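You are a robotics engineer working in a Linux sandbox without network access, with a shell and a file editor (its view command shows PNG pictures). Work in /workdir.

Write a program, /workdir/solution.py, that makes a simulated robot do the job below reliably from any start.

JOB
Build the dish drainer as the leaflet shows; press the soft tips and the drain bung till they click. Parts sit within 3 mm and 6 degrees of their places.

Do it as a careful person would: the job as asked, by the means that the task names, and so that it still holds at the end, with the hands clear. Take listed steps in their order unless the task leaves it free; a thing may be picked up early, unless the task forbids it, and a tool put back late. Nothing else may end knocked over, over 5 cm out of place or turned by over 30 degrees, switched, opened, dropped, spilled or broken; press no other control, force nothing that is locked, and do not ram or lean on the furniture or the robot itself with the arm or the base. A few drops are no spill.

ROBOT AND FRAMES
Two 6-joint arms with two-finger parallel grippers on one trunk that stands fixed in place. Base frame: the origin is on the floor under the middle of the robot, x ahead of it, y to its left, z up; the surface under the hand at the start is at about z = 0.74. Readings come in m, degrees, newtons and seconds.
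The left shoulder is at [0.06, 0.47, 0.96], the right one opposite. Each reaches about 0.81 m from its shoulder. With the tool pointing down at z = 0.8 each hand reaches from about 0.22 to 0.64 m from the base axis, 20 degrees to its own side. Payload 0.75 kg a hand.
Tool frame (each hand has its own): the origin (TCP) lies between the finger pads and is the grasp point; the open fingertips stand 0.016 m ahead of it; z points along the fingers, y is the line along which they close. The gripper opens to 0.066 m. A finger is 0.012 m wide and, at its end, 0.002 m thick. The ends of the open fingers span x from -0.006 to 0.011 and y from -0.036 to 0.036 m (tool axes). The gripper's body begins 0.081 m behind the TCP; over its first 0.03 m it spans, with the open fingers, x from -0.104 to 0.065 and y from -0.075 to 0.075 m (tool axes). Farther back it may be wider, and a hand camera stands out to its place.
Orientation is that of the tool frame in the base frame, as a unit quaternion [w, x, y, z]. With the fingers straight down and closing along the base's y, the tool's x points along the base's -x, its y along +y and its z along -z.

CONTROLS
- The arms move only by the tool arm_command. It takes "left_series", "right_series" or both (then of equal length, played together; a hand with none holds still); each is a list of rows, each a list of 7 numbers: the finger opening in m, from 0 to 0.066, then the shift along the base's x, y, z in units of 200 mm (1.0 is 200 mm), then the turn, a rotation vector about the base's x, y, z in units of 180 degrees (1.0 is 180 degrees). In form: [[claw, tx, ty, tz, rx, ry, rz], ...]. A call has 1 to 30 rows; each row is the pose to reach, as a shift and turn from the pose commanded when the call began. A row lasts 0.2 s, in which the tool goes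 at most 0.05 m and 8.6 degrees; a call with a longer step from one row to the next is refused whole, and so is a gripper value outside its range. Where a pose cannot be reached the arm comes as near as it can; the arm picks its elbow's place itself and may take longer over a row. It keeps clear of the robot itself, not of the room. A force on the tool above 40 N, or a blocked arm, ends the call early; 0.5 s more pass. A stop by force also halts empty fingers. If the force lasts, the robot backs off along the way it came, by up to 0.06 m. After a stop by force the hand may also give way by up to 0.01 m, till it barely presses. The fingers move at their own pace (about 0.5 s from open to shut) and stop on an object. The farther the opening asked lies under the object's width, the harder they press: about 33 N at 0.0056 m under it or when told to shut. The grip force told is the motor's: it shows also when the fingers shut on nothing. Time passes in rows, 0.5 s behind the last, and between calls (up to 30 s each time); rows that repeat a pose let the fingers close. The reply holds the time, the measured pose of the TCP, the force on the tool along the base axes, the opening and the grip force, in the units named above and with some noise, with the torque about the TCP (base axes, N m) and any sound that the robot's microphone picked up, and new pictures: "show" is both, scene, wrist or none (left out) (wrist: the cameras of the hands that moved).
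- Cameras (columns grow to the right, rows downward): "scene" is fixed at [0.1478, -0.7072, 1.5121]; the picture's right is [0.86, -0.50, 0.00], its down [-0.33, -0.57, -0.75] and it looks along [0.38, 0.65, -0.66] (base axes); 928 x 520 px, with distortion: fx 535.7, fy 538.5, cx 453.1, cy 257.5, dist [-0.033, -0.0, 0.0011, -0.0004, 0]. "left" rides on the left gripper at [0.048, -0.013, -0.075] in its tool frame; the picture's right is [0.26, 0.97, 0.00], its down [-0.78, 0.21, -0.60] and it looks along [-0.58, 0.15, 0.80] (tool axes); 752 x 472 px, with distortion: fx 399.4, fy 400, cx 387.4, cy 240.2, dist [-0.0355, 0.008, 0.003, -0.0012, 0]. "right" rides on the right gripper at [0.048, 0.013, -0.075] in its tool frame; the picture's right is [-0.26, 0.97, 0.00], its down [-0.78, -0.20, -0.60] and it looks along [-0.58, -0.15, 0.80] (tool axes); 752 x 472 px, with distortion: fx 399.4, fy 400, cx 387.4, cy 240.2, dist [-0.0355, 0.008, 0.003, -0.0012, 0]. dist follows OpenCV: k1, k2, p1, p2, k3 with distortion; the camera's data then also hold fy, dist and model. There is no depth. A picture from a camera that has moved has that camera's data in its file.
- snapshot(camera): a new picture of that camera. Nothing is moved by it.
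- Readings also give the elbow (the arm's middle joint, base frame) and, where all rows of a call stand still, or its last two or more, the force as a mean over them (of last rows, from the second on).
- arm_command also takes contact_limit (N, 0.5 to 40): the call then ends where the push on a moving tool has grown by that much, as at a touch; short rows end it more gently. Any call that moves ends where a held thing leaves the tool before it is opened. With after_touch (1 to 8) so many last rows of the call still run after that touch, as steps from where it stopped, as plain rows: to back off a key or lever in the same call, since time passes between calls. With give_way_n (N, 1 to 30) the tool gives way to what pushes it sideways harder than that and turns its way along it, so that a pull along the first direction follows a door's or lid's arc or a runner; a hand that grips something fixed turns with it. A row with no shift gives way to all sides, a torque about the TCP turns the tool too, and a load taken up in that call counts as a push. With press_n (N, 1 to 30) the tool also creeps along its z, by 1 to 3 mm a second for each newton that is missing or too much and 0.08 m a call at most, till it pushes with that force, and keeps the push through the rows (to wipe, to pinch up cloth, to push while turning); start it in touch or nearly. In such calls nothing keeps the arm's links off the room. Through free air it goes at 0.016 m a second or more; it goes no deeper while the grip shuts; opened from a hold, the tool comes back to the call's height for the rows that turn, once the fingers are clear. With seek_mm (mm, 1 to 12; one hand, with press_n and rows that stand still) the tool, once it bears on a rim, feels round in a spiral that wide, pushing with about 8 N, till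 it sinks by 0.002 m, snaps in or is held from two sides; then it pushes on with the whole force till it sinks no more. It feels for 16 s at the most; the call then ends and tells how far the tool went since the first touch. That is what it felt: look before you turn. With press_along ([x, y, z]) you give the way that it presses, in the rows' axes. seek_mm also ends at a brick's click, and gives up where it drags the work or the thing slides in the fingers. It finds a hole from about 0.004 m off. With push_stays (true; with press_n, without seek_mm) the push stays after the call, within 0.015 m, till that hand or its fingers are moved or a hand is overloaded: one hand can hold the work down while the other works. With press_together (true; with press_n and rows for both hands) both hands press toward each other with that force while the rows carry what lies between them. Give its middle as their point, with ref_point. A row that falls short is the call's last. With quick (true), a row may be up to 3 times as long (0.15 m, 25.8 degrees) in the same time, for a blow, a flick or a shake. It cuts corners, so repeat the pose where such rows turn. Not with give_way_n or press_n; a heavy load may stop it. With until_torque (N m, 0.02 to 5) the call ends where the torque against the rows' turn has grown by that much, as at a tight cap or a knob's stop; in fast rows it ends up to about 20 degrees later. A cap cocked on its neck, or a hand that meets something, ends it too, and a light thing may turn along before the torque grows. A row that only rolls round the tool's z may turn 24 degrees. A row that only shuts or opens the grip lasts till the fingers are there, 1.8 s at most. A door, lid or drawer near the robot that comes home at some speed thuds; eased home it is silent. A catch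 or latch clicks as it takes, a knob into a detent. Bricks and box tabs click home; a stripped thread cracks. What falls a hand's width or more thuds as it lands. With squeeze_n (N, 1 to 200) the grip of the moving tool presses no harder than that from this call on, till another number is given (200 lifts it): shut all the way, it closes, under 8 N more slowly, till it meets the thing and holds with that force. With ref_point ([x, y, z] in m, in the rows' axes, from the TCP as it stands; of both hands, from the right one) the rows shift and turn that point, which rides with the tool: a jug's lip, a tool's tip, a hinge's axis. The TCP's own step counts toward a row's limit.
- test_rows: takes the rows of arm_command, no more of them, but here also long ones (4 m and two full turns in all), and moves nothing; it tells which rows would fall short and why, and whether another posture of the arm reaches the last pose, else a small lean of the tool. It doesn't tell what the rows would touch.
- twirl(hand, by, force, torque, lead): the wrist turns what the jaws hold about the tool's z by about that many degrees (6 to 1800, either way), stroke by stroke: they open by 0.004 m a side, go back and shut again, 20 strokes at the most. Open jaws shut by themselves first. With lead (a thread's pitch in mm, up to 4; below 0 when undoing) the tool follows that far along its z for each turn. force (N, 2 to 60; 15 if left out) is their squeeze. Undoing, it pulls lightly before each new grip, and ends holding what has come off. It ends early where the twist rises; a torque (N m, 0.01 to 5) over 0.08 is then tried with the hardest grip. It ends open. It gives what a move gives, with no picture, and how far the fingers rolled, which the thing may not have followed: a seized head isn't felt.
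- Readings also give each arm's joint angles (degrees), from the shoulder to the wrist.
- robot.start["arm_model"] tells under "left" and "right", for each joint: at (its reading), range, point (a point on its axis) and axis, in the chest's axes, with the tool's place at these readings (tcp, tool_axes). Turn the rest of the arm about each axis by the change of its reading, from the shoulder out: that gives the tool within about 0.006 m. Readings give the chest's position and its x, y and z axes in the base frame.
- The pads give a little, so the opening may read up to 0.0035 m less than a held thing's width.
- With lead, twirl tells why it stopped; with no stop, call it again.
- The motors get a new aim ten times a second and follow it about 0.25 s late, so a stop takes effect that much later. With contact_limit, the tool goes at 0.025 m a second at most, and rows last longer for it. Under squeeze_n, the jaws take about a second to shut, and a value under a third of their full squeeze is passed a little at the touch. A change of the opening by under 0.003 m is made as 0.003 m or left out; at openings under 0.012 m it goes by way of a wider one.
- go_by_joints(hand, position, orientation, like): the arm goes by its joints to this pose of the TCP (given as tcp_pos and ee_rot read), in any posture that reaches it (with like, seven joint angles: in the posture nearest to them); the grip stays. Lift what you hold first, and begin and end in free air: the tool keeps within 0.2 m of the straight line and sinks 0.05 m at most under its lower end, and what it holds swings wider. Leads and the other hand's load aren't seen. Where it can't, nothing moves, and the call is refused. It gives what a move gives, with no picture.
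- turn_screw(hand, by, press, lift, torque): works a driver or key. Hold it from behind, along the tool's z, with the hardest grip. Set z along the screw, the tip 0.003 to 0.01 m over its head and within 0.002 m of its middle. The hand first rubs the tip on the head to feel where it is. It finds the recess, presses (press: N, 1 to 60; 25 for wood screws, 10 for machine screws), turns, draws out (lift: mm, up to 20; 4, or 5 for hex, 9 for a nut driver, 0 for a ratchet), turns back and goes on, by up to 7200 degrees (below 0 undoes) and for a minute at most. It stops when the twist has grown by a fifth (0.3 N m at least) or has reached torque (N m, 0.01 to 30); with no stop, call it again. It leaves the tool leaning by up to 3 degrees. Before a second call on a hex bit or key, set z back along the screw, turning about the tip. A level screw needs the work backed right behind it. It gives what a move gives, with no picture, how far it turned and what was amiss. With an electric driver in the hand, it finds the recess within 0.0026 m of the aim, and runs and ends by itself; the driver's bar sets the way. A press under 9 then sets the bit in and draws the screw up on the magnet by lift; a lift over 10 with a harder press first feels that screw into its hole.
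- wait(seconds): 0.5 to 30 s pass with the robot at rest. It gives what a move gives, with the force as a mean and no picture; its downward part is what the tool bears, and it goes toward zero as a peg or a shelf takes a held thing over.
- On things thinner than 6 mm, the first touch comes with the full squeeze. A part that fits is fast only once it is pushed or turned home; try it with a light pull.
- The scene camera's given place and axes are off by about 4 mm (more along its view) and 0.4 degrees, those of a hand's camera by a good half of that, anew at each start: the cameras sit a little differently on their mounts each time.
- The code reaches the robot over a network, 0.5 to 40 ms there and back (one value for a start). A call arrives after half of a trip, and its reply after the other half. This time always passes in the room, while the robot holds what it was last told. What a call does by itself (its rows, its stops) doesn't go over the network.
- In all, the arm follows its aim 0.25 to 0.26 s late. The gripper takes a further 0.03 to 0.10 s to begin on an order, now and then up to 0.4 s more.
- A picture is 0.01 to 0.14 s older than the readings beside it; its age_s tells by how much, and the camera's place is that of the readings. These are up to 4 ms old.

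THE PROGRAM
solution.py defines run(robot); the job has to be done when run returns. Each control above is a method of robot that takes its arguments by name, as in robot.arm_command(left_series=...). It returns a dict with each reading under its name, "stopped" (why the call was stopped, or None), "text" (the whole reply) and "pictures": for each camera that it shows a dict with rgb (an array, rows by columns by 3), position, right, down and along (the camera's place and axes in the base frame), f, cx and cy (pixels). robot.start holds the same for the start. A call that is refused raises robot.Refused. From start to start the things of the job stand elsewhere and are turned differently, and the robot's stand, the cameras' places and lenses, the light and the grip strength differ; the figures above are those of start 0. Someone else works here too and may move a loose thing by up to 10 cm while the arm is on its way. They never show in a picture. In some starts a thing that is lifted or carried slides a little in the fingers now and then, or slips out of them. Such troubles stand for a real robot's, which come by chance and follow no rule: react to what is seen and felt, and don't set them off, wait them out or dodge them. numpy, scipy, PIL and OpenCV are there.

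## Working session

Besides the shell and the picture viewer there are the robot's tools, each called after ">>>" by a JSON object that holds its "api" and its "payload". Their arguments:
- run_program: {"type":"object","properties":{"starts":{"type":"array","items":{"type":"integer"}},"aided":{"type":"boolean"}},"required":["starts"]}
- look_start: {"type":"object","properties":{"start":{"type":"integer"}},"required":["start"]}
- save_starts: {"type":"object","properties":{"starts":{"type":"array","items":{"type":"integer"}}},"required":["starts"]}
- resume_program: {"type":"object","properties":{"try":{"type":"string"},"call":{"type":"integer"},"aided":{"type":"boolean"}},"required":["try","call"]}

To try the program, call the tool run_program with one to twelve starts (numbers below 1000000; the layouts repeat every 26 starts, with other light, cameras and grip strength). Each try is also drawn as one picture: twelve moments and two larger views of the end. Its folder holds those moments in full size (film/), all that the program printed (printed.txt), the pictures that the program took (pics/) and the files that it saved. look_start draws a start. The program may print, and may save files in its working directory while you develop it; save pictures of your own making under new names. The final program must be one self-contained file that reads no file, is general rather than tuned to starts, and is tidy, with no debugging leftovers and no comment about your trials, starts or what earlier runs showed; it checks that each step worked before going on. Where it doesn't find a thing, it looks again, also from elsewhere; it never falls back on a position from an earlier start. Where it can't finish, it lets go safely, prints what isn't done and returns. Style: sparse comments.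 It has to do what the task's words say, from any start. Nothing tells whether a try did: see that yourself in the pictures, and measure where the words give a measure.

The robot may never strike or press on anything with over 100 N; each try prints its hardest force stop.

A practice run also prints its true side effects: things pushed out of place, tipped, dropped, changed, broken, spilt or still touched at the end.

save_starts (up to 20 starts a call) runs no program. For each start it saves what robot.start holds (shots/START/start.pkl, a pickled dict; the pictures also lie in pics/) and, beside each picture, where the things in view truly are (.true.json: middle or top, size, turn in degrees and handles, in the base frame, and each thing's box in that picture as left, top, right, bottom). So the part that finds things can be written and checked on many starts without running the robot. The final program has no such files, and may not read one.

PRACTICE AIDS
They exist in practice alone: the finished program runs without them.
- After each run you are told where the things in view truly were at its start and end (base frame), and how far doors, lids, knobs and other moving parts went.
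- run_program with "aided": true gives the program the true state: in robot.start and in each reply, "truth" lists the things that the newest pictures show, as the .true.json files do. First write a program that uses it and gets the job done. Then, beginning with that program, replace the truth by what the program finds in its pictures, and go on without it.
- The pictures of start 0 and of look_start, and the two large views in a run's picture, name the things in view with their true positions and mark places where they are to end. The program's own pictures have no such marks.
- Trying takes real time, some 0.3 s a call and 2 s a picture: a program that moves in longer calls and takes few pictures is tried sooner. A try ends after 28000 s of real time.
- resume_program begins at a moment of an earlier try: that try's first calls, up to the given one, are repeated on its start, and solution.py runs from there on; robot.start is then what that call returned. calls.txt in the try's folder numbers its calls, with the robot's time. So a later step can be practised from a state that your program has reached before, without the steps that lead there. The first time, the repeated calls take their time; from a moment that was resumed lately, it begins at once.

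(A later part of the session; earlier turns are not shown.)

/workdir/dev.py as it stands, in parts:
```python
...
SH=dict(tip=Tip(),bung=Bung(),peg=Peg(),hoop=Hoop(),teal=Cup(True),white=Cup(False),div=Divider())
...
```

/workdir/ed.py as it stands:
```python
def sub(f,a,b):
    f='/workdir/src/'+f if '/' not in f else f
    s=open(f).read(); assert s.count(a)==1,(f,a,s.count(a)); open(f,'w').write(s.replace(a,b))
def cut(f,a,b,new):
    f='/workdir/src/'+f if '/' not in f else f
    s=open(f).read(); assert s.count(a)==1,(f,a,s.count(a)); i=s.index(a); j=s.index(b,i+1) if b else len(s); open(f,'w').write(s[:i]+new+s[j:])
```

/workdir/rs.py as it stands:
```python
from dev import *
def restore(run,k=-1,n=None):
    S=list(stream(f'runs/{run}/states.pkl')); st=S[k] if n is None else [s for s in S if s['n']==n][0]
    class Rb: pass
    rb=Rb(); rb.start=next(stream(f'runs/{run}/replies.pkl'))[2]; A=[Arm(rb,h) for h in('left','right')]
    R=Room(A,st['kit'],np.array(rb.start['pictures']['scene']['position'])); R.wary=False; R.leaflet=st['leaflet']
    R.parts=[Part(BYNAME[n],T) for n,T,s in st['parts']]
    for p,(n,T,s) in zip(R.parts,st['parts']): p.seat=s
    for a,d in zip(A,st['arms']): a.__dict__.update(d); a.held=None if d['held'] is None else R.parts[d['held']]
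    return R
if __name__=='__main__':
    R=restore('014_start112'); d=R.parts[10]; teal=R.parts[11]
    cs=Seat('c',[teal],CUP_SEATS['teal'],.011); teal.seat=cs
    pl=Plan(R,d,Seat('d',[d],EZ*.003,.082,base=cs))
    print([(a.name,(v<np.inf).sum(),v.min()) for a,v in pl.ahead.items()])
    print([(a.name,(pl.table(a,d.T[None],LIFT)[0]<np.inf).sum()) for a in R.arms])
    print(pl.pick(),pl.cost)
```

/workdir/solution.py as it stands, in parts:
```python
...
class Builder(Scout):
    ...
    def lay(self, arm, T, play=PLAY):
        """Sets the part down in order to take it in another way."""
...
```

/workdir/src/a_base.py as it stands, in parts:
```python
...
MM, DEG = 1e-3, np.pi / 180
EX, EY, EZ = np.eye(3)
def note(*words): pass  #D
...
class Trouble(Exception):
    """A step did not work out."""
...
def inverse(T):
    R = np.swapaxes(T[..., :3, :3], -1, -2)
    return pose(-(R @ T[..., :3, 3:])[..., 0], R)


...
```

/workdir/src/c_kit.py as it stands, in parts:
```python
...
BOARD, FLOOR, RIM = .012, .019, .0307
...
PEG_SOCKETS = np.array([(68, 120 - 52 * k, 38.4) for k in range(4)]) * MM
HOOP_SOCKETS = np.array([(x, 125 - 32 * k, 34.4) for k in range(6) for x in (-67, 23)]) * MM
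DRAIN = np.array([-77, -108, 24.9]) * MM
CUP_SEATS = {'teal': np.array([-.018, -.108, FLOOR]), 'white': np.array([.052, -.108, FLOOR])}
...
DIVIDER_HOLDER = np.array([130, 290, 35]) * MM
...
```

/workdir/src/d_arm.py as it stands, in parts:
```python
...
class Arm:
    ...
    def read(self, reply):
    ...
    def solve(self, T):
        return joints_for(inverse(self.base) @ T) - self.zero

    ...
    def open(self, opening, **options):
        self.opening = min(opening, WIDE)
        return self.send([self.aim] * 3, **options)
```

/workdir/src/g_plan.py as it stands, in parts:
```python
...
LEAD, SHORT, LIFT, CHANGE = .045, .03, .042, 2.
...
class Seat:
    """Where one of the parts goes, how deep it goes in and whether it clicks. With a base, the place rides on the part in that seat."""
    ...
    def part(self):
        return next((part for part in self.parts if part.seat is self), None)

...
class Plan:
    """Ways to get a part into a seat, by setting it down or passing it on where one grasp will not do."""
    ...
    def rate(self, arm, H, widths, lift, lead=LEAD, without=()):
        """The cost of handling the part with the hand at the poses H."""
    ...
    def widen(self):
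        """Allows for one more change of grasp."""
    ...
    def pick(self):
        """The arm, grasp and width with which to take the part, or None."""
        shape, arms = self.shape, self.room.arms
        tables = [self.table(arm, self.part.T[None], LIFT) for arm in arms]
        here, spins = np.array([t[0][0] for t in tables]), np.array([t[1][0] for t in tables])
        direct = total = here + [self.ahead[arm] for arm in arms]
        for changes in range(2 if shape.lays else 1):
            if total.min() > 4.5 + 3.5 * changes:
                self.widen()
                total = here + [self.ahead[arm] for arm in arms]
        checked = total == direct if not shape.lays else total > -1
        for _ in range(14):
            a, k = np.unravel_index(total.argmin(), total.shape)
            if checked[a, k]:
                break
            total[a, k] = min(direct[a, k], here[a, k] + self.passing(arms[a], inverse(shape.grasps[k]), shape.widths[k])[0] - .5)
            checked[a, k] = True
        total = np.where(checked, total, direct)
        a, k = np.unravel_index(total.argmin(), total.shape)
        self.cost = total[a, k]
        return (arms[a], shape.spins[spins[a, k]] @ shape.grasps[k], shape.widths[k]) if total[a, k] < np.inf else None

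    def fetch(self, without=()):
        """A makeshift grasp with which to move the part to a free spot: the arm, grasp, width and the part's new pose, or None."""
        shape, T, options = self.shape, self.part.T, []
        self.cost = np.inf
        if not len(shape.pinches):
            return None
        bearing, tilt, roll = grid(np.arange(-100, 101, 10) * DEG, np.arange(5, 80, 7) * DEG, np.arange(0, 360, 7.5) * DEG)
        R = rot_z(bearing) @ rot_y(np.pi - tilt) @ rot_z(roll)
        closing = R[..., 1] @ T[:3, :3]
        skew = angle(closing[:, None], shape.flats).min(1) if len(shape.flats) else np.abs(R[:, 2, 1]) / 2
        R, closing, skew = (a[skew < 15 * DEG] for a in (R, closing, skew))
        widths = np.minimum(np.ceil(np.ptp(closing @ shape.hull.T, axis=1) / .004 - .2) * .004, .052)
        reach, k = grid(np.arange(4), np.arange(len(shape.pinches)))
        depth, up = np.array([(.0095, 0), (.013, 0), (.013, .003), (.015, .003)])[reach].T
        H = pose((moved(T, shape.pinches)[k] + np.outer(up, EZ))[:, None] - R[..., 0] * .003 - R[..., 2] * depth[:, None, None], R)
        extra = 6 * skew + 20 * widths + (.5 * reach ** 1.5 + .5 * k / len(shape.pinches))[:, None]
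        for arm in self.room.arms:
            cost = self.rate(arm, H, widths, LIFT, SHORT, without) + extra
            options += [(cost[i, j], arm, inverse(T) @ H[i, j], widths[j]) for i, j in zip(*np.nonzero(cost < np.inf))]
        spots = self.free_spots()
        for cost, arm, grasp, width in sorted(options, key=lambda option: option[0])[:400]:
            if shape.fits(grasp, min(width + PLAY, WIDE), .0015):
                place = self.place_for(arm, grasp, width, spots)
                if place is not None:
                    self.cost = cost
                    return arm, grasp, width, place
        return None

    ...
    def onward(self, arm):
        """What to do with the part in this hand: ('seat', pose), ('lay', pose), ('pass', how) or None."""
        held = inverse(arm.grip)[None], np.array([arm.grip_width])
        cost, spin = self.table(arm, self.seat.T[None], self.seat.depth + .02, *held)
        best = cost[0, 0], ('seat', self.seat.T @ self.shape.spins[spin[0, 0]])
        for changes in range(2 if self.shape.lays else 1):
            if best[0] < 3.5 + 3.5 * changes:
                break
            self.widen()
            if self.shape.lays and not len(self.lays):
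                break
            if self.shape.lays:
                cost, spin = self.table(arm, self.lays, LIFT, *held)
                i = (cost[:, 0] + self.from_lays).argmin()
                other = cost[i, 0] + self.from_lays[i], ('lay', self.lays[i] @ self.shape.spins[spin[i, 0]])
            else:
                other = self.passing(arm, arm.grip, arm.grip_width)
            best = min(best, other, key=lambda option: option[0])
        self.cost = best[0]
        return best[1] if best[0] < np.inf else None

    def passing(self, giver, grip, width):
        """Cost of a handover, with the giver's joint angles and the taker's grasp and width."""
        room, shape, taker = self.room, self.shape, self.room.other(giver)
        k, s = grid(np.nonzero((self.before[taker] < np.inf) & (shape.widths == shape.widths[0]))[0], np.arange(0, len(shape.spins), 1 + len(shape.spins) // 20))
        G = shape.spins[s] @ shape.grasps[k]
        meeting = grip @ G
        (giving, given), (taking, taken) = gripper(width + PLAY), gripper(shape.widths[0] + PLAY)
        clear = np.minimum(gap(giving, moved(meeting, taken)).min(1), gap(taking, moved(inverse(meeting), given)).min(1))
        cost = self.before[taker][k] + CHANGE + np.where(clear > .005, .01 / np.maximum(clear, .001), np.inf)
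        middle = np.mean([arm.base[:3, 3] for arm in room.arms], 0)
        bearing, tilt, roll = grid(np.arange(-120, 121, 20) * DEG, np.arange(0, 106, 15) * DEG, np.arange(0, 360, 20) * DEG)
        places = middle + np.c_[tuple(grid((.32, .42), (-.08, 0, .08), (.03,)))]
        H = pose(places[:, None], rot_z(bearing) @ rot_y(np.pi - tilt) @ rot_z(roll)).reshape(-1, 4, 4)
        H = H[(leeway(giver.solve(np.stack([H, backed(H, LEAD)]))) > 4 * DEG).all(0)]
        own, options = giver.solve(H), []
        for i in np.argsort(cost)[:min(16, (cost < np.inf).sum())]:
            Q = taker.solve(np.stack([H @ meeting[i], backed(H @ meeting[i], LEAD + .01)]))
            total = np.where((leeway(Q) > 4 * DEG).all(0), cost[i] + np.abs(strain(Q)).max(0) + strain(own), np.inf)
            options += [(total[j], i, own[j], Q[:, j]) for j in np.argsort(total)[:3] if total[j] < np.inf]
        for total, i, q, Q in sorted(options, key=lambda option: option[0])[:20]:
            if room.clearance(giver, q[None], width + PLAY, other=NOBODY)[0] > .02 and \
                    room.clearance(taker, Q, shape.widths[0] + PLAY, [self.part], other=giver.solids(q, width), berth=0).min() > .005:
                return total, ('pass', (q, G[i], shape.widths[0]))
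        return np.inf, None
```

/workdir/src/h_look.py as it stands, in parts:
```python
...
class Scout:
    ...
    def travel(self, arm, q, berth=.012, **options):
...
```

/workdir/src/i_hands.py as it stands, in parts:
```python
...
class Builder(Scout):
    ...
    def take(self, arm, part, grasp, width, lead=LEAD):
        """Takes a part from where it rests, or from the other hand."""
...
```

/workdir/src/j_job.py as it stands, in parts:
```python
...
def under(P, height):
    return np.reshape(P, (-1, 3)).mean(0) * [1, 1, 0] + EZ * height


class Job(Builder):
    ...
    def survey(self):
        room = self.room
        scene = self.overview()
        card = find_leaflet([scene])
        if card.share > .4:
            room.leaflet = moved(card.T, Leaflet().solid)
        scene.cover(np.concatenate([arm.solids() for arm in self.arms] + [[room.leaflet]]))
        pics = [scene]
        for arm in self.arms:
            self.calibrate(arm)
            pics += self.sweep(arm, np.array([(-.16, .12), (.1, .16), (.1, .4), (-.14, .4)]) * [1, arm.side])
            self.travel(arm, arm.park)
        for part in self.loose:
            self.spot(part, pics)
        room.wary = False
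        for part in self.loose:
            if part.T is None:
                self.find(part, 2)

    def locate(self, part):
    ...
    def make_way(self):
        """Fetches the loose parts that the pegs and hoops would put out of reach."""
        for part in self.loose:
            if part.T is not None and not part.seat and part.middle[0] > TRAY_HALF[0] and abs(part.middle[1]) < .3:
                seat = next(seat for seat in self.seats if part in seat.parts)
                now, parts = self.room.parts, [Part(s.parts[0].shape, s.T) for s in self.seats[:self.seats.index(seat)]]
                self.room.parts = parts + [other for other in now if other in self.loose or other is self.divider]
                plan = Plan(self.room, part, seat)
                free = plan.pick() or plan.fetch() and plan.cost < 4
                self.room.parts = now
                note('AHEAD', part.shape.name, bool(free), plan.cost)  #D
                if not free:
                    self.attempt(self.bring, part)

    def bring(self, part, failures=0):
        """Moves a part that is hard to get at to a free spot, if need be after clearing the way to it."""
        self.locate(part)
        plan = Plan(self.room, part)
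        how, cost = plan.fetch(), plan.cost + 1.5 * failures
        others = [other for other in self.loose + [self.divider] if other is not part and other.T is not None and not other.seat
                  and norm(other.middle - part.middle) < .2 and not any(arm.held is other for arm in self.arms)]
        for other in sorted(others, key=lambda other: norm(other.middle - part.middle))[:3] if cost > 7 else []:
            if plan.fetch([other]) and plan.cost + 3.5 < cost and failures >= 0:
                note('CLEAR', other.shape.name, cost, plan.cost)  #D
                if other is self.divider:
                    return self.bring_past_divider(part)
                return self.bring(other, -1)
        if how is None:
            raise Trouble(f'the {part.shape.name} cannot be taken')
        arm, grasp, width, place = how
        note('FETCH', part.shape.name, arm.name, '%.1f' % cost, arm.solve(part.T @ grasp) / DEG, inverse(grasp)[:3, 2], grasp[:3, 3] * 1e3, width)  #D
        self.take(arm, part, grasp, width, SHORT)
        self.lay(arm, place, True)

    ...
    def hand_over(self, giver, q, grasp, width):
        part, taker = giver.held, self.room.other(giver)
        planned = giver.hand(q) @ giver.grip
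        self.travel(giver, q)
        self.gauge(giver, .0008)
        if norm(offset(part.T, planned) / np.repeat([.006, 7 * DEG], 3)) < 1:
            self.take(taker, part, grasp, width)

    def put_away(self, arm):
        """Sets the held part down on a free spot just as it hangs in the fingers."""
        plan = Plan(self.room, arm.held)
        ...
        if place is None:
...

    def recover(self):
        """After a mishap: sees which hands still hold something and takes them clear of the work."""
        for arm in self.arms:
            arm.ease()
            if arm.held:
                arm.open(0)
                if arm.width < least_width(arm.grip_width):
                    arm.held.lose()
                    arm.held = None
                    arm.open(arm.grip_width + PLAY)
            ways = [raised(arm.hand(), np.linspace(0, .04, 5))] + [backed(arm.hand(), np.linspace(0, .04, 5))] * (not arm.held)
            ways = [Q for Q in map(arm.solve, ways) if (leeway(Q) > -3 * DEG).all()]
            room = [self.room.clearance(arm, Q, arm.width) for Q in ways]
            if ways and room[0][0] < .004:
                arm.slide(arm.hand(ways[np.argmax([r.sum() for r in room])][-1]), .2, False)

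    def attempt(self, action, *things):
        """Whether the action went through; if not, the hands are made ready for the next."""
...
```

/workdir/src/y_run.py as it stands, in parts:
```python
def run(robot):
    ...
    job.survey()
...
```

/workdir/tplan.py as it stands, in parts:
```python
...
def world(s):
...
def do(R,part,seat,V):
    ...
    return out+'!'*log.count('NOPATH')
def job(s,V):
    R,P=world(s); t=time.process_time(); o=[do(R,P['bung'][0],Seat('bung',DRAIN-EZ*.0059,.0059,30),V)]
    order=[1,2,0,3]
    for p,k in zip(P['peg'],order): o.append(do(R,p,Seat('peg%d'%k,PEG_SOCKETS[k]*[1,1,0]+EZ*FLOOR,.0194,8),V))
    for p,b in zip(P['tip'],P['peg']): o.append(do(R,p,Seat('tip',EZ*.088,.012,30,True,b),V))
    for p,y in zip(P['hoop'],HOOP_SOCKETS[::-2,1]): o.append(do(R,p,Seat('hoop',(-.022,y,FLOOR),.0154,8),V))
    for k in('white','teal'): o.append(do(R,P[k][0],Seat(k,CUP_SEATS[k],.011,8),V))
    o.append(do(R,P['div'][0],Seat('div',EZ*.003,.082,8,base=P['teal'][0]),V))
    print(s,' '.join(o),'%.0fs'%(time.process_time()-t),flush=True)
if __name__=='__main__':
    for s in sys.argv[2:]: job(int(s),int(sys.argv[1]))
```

```bash
cd /workdir; python3 - <<'E'
from ed import *
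cut('g_plan.py',"        direct = total = here +","    def fetch(",'''        total = here + [self.ahead[arm] for arm in arms]
        for changes in range(2):
            if total.min() < 4.5 + 3.5 * changes:
                break
            self.widen()
            hoped = here + [self.ahead[arm] for arm in arms]
            if shape.lays:
                total = hoped
            for a, k in zip(*np.unravel_index(hoped.argsort(None)[:14], hoped.shape)):
                if hoped[a, k] < total.min():
                    total[a, k] = min(total[a, k], here[a, k] + self.passing(arms[a], inverse(shape.grasps[k]), shape.widths[k])[0] - .5)
        a, k = np.unravel_index(total.argmin(), total.shape)
        self.cost = total[a, k]
        return (arms[a], shape.spins[spins[a, k]] @ shape.grasps[k], shape.widths[k]) if total[a, k] < np.inf else None

''')
sub('g_plan.py',"        for changes in range(2 if self.shape.lays else 1):\n            if best[0]","        for changes in range(2):\n            if best[0]")
sub('g_plan.py','''        for arm in self.room.arms:
            cost = self.rate(arm, H, widths, LIFT, SHORT, without) + extra
''','''        for arm in (arm for arm in self.room.arms if not arm.held):
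            cost = self.rate(arm, H, widths, LIFT, SHORT, without) + extra
''')
cut('j_job.py',"    def bring(self, part","                plan = Plan(self.room, part, seat)\n                how = plan.pick()",'''    def holding(self, part):
        return next((arm for arm in self.arms if arm.held is part), None)

    def bring(self, part, failures=0, clear=True):
        """Moves a part that is hard to get at to a free spot, or else first what is in the way to it."""
        self.locate(part)
        plan = Plan(self.room, part)
        how, cost = plan.fetch(), plan.cost + 1.5 * failures
        others = [other for other in self.loose + [self.divider] if other is not part and other.T is not None and not other.seat
                  and norm(other.middle - part.middle) < .2]
        for other in sorted(others, key=lambda other: norm(other.middle - part.middle))[:3] if clear and cost > 7 else []:
            if plan.fetch([other]) and plan.cost + 3.5 < cost:
                note('CLEAR', other.shape.name, cost, plan.cost)  #D
                return self.lift_divider() if other is self.divider else self.bring(other, clear=False)
        if how is None:
            raise Trouble(f'the {part.shape.name} cannot be taken')
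        arm, grasp, width, place = how
        note('FETCH', part.shape.name, arm.name, '%.1f' % cost, arm.solve(part.T @ grasp) / DEG, inverse(grasp)[:3, 2], grasp[:3, 3] * 1e3, width)  #D
        self.take(arm, part, grasp, width, SHORT)
        self.lay(arm, place, True)

    def lift_divider(self):
        """Gets the divider into the right hand, so that the left one can reach past its holder."""
        (left, right), part = self.arms, self.divider
        for _ in range(5):
            if right.held:
                return self.travel(right, right.park)
            if not left.held:
                self.locate(part)
            plan = Plan(self.room, part, self.holder)
            how = plan.passing(left, left.grip, left.grip_width, part.shape.costs)[1] if left.held else plan.pick()
            if how and left.held:
                self.hand_over(left, *how[1])
            elif how:
                self.take(how[0], part, *how[1:])
        raise Trouble('the divider cannot be taken out of the way')

    def build(self, part, seat, failures=0):
        """Takes the part to the seat, with as many changes of grasp as that needs."""
        for _ in range(14):
            arm = self.holding(part)
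            if not arm and self.holding(self.divider):
                if failures < 5 and (part.T is None or norm(part.middle - DIVIDER_HOLDER) < .2):
                    self.lift_divider()
                    self.bring(part, clear=False)
                self.build(self.divider, self.holder)
                self.divider.seat = None
                continue
            if not arm:
                self.empty_hands()
                self.locate(part)
''')
sub('j_job.py','''    def recover(self):''','''    def empty_hands(self):
        for arm in self.arms:
            if arm.held:
                self.put_away(arm)

    def recover(self):''')
sub('j_job.py','''        for arm in self.arms:
            if arm.held:
                self.attempt(self.put_away, arm)

    def review''','''        self.attempt(self.empty_hands)

    def review''')
sub('j_job.py','''        for arm in self.arms:
            if arm.held:
                self.attempt(self.put_away, arm)
            self.attempt(self.travel''','''        self.attempt(self.empty_hands)
        for arm in self.arms:
            self.attempt(self.travel''')
sub('g_plan.py','''    def passing(self, giver, grip, width):
        """Cost of a handover, with the giver's joint angles and the taker's grasp and width."""
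        room, shape, taker = self.room, self.shape, self.room.other(giver)
''','''    def passing(self, giver, grip, width, after=None):
        """Cost of a handover, with the giver's joint angles and the taker's grasp and width. after: what each grasp costs the taker later."""
        room, shape, taker = self.room, self.shape, self.room.other(giver)
        after = self.before[taker] if after is None else after
''')
sub('g_plan.py',"np.nonzero((self.before[taker] < np.inf) &","np.nonzero((after < np.inf) &")
sub('g_plan.py',"cost = self.before[taker][k] + CHANGE","cost = after[k] + CHANGE")
s=open('tplan.py').read()
i=s.index("def job(")
s=s[:i]+'''def job(s,V):
    R,P=world(s); t=time.process_time(); o=[do(R,P['bung'][0],Seat('bung',[],DRAIN-EZ*.0059,.0059),V)]
    for p,k in zip(P['peg'],[1,2,0,3]): o.append(do(R,p,Seat('peg%d'%k,P['peg'],PEG_SOCKETS[k]*[1,1,0]+EZ*FLOOR,.0194),V))
    for p,b in zip(P['tip'],P['peg']): o.append(do(R,p,Seat('tip',[],EZ*.087,.013,True,b.seat),V))
    for p,y in zip(P['hoop'],HOOP_SOCKETS[::-2,1]): o.append(do(R,p,Seat('hoop',[],(-.022,y,FLOOR),.0154),V))
    for k in('white','teal'): o.append(do(R,P[k][0],Seat(k,P[k],CUP_SEATS[k],.011),V))
    o.append(do(R,P['div'][0],Seat('div',[],EZ*.003,.082,base=P['teal'][0].seat),V))
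    print(s,' '.join(o),'%.0fs'%(time.process_time()-t),flush=True)
if __name__=='__main__':
    for s in sys.argv[2:]: job(int(s),int(sys.argv[1]))
'''
open('tplan.py','w').write(s)
E
cat > t.py <<'E'
from rs import *
R=restore('014_start112'); d=R.parts[10]; teal=R.parts[11]; L,Rr=R.arms
for a in R.arms: a.q=a.park
cs=Seat('c',[teal],CUP_SEATS['teal'],.011); teal.seat=cs
hold=Seat('h',[d],under(DIVIDER_HOLDER,BOARD),.023)
t=time.time(); pl=Plan(R,d,Seat('d',[d],EZ*.003,.082,base=cs)); print(pl.pick() is not None,pl.cost,time.time()-t)
pl=Plan(R,d,hold); a,G,w=pl.pick(); print(a.name,pl.cost,G[:3,3],inverse(G)[:3,2])
L.held,L.grip,L.grip_width=d,inverse(G),w
c,(k,(q,G2,w))=pl.passing(L,L.grip,w,d.shape.costs); print(c,q/DEG,G2[:3,3],G2[:3,2])
L.held=None; Rr.held,Rr.grip,Rr.grip_width=d,inverse(G2),w
pl=Plan(R,d,hold); r=pl.onward(Rr); print(pl.cost,r[0],r[1][1][:3,3],r[1][1][:3,2])
print(len(SH['hoop'].grasps),len(SH['div'].grasps))
E
python3 t.py; python3 tplan.py 0 0 9 14 18 19 20
```

```text
False inf 0.22526335716247559
left 0.6269813607904078 [-0.   0.   0.1] [-0.34  0.   -0.94]
2.8843133365642015 [-56.37  22.85  76.55   0.08  49.32  28.61] [ 0.02 -0.    0.04] [-0.98  0.   -0.17]
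2.9700071560492725 pass [-0.   0.   0.1] [ 0.34  0.   -0.94]
198 120
0 fL3_L4 R2 R1 R4> R1 R3 R2 R5_L1 R2 L1 L1 L1 L1 L1 L1 R1 R1 L4> 8s
9 f[-divider]L2_L4 R2 R1 R4> R1 R5_L1 R2 R5_L1 R2 L1 L1 L1 L1 L1 L1 R1 R1 L4> 11s
14 f[-divider]L5_L4 R5> R2 R4> R1 R5_L2 R2 R5_L2 R2 L2 L2 L1 L1 L1 L1 fR2_R1 R3_R1 L4> 11s
18 fL6_L4 R4> R4>! R4> R2 R5_L2 R5_L2 R5_L2 R2 L1 L1 L1 L1 L1 L1 R2 fR5_R1 L4> 14s
19 fL5_L8_R3 R2 R1 R4> R1 R3 R5_R2 R5_L1 R2 L1 L1 L1 L1 L1 L1 R1 R1 L4> 10s
20 f[-divider]L2_L4 R2 R1 R4> R1 R3 R2 R6_L1 R2 L1 L1 L1 L1 L1 L1 R1 R1 L4> 9s
```

```bash
cd /workdir; ls; cat mk.sh; wc -l src/*; cat src/x_dev.py; cat lg.sh
```

```text
G.pkl
__pycache__
cat.py
dev.py
ed.py
extra.json
hull.npy
lg.sh
mk.sh
old
pfit.py
pics
rs.py
runs
shots
solution.py
src
start0
t.py
tplan.py
v
#!/bin/bash
cd /workdir; (echo 'import os; os.environ["OMP_NUM_THREADS"]=os.environ["OPENBLAS_NUM_THREADS"]="1"'; cat src/[a-w]_*.py src/x_dev.py ${@:-src/y_run.py}) > solution.py; python3 -m py_compile solution.py
   209 src/a_base.py
   274 src/b_cam.py
   120 src/c_kit.py
   304 src/d_arm.py
   306 src/e_shape.py
    97 src/f_room.py
   184 src/g_plan.py
   323 src/h_look.py
   193 src/i_hands.py
   258 src/j_job.py
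    39 src/x_dev.py
    17 src/y_run.py
  2324 total


import pickle, time, traceback, os
cv2.setNumThreads(1)
np.set_printoptions(precision=2, suppress=True, linewidth=220, legacy='1.25')
LOG = open('log.txt', 'w')
DUMP = open('dump.pkl', 'wb')
CALLS = open('replies.pkl', 'wb')
class Rec:
    n, t = 0, 0.
    def __init__(self, robot):
        self.robot, self.start, self.Refused = robot, robot.start, robot.Refused
        self.save('start', {}, robot.start)
    def save(self, name, kw, r):
        r = dict(r); r['pictures'] = {k: {a: b for a, b in v.items() if a != 'rgb'} for k, v in r.get('pictures', {}).items()}
        pickle.dump((name, kw, r), CALLS); CALLS.flush()
    def __getattr__(self, name):
        def call(**kw):
            r = getattr(self.robot, name)(**kw)
            Rec.n += 1; Rec.t = r.get('time', Rec.t); Rec.last = r
            self.save(name, kw, r)
            if r['stopped'] or r.get('heard'): note('!!', (r['stopped'] or '')[:90], r.get('heard'))
            return r
        return call
def note(*words):
    print('%d %.0f|' % (Rec.n, Rec.t), *words, file=LOG, flush=True)
def record(job, pic):
    name = [k for k in Rec.last['pictures']][0]
    pickle.dump(dict(n=Rec.n, name=name, T=pic.T, data={a: b for a, b in Rec.last['pictures'][name].items() if a != 'rgb'}, hands={a.name: a.hand() for a in job.arms},
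                     solids={a.name: a.solids() for a in job.arms}, leaflet=job.room.leaflet, parts=[(p.shape.name, p.T) for p in job.room.parts],
                     held={a.name: job.room.parts.index(a.held) for a in job.arms if a.held}), DUMP); DUMP.flush()
def START(): return int(os.getcwd().split('start')[-1].split('_')[0])
TRACE = open('trace.pkl', 'wb')
STATES = open('states.pkl', 'wb')
def trace(*things): pickle.dump((Rec.n,) + things, TRACE); TRACE.flush()
def state(job):
    parts = job.room.parts
    pickle.dump(dict(n=Rec.n, kit=job.kit, leaflet=job.room.leaflet, parts=[(p.shape.name, p.T, p.seat and p.seat.name) for p in parts],
                     arms=[dict({k: getattr(a, k) for k in 'base zero mount q width opening grip grip_width'.split()}, held=a.held and parts.index(a.held)) for a in job.arms]), STATES); STATES.flush()
#!/bin/bash
# lg.sh run [pattern to drop]
sed -n '/=====/,$p' /workdir/runs/$1/log.txt | grep -vE "${2:-travel|  look|settle}" | sed -E 's/  +/ /g; s/\[ /[/g' | cut -c1-${W:-170}
```

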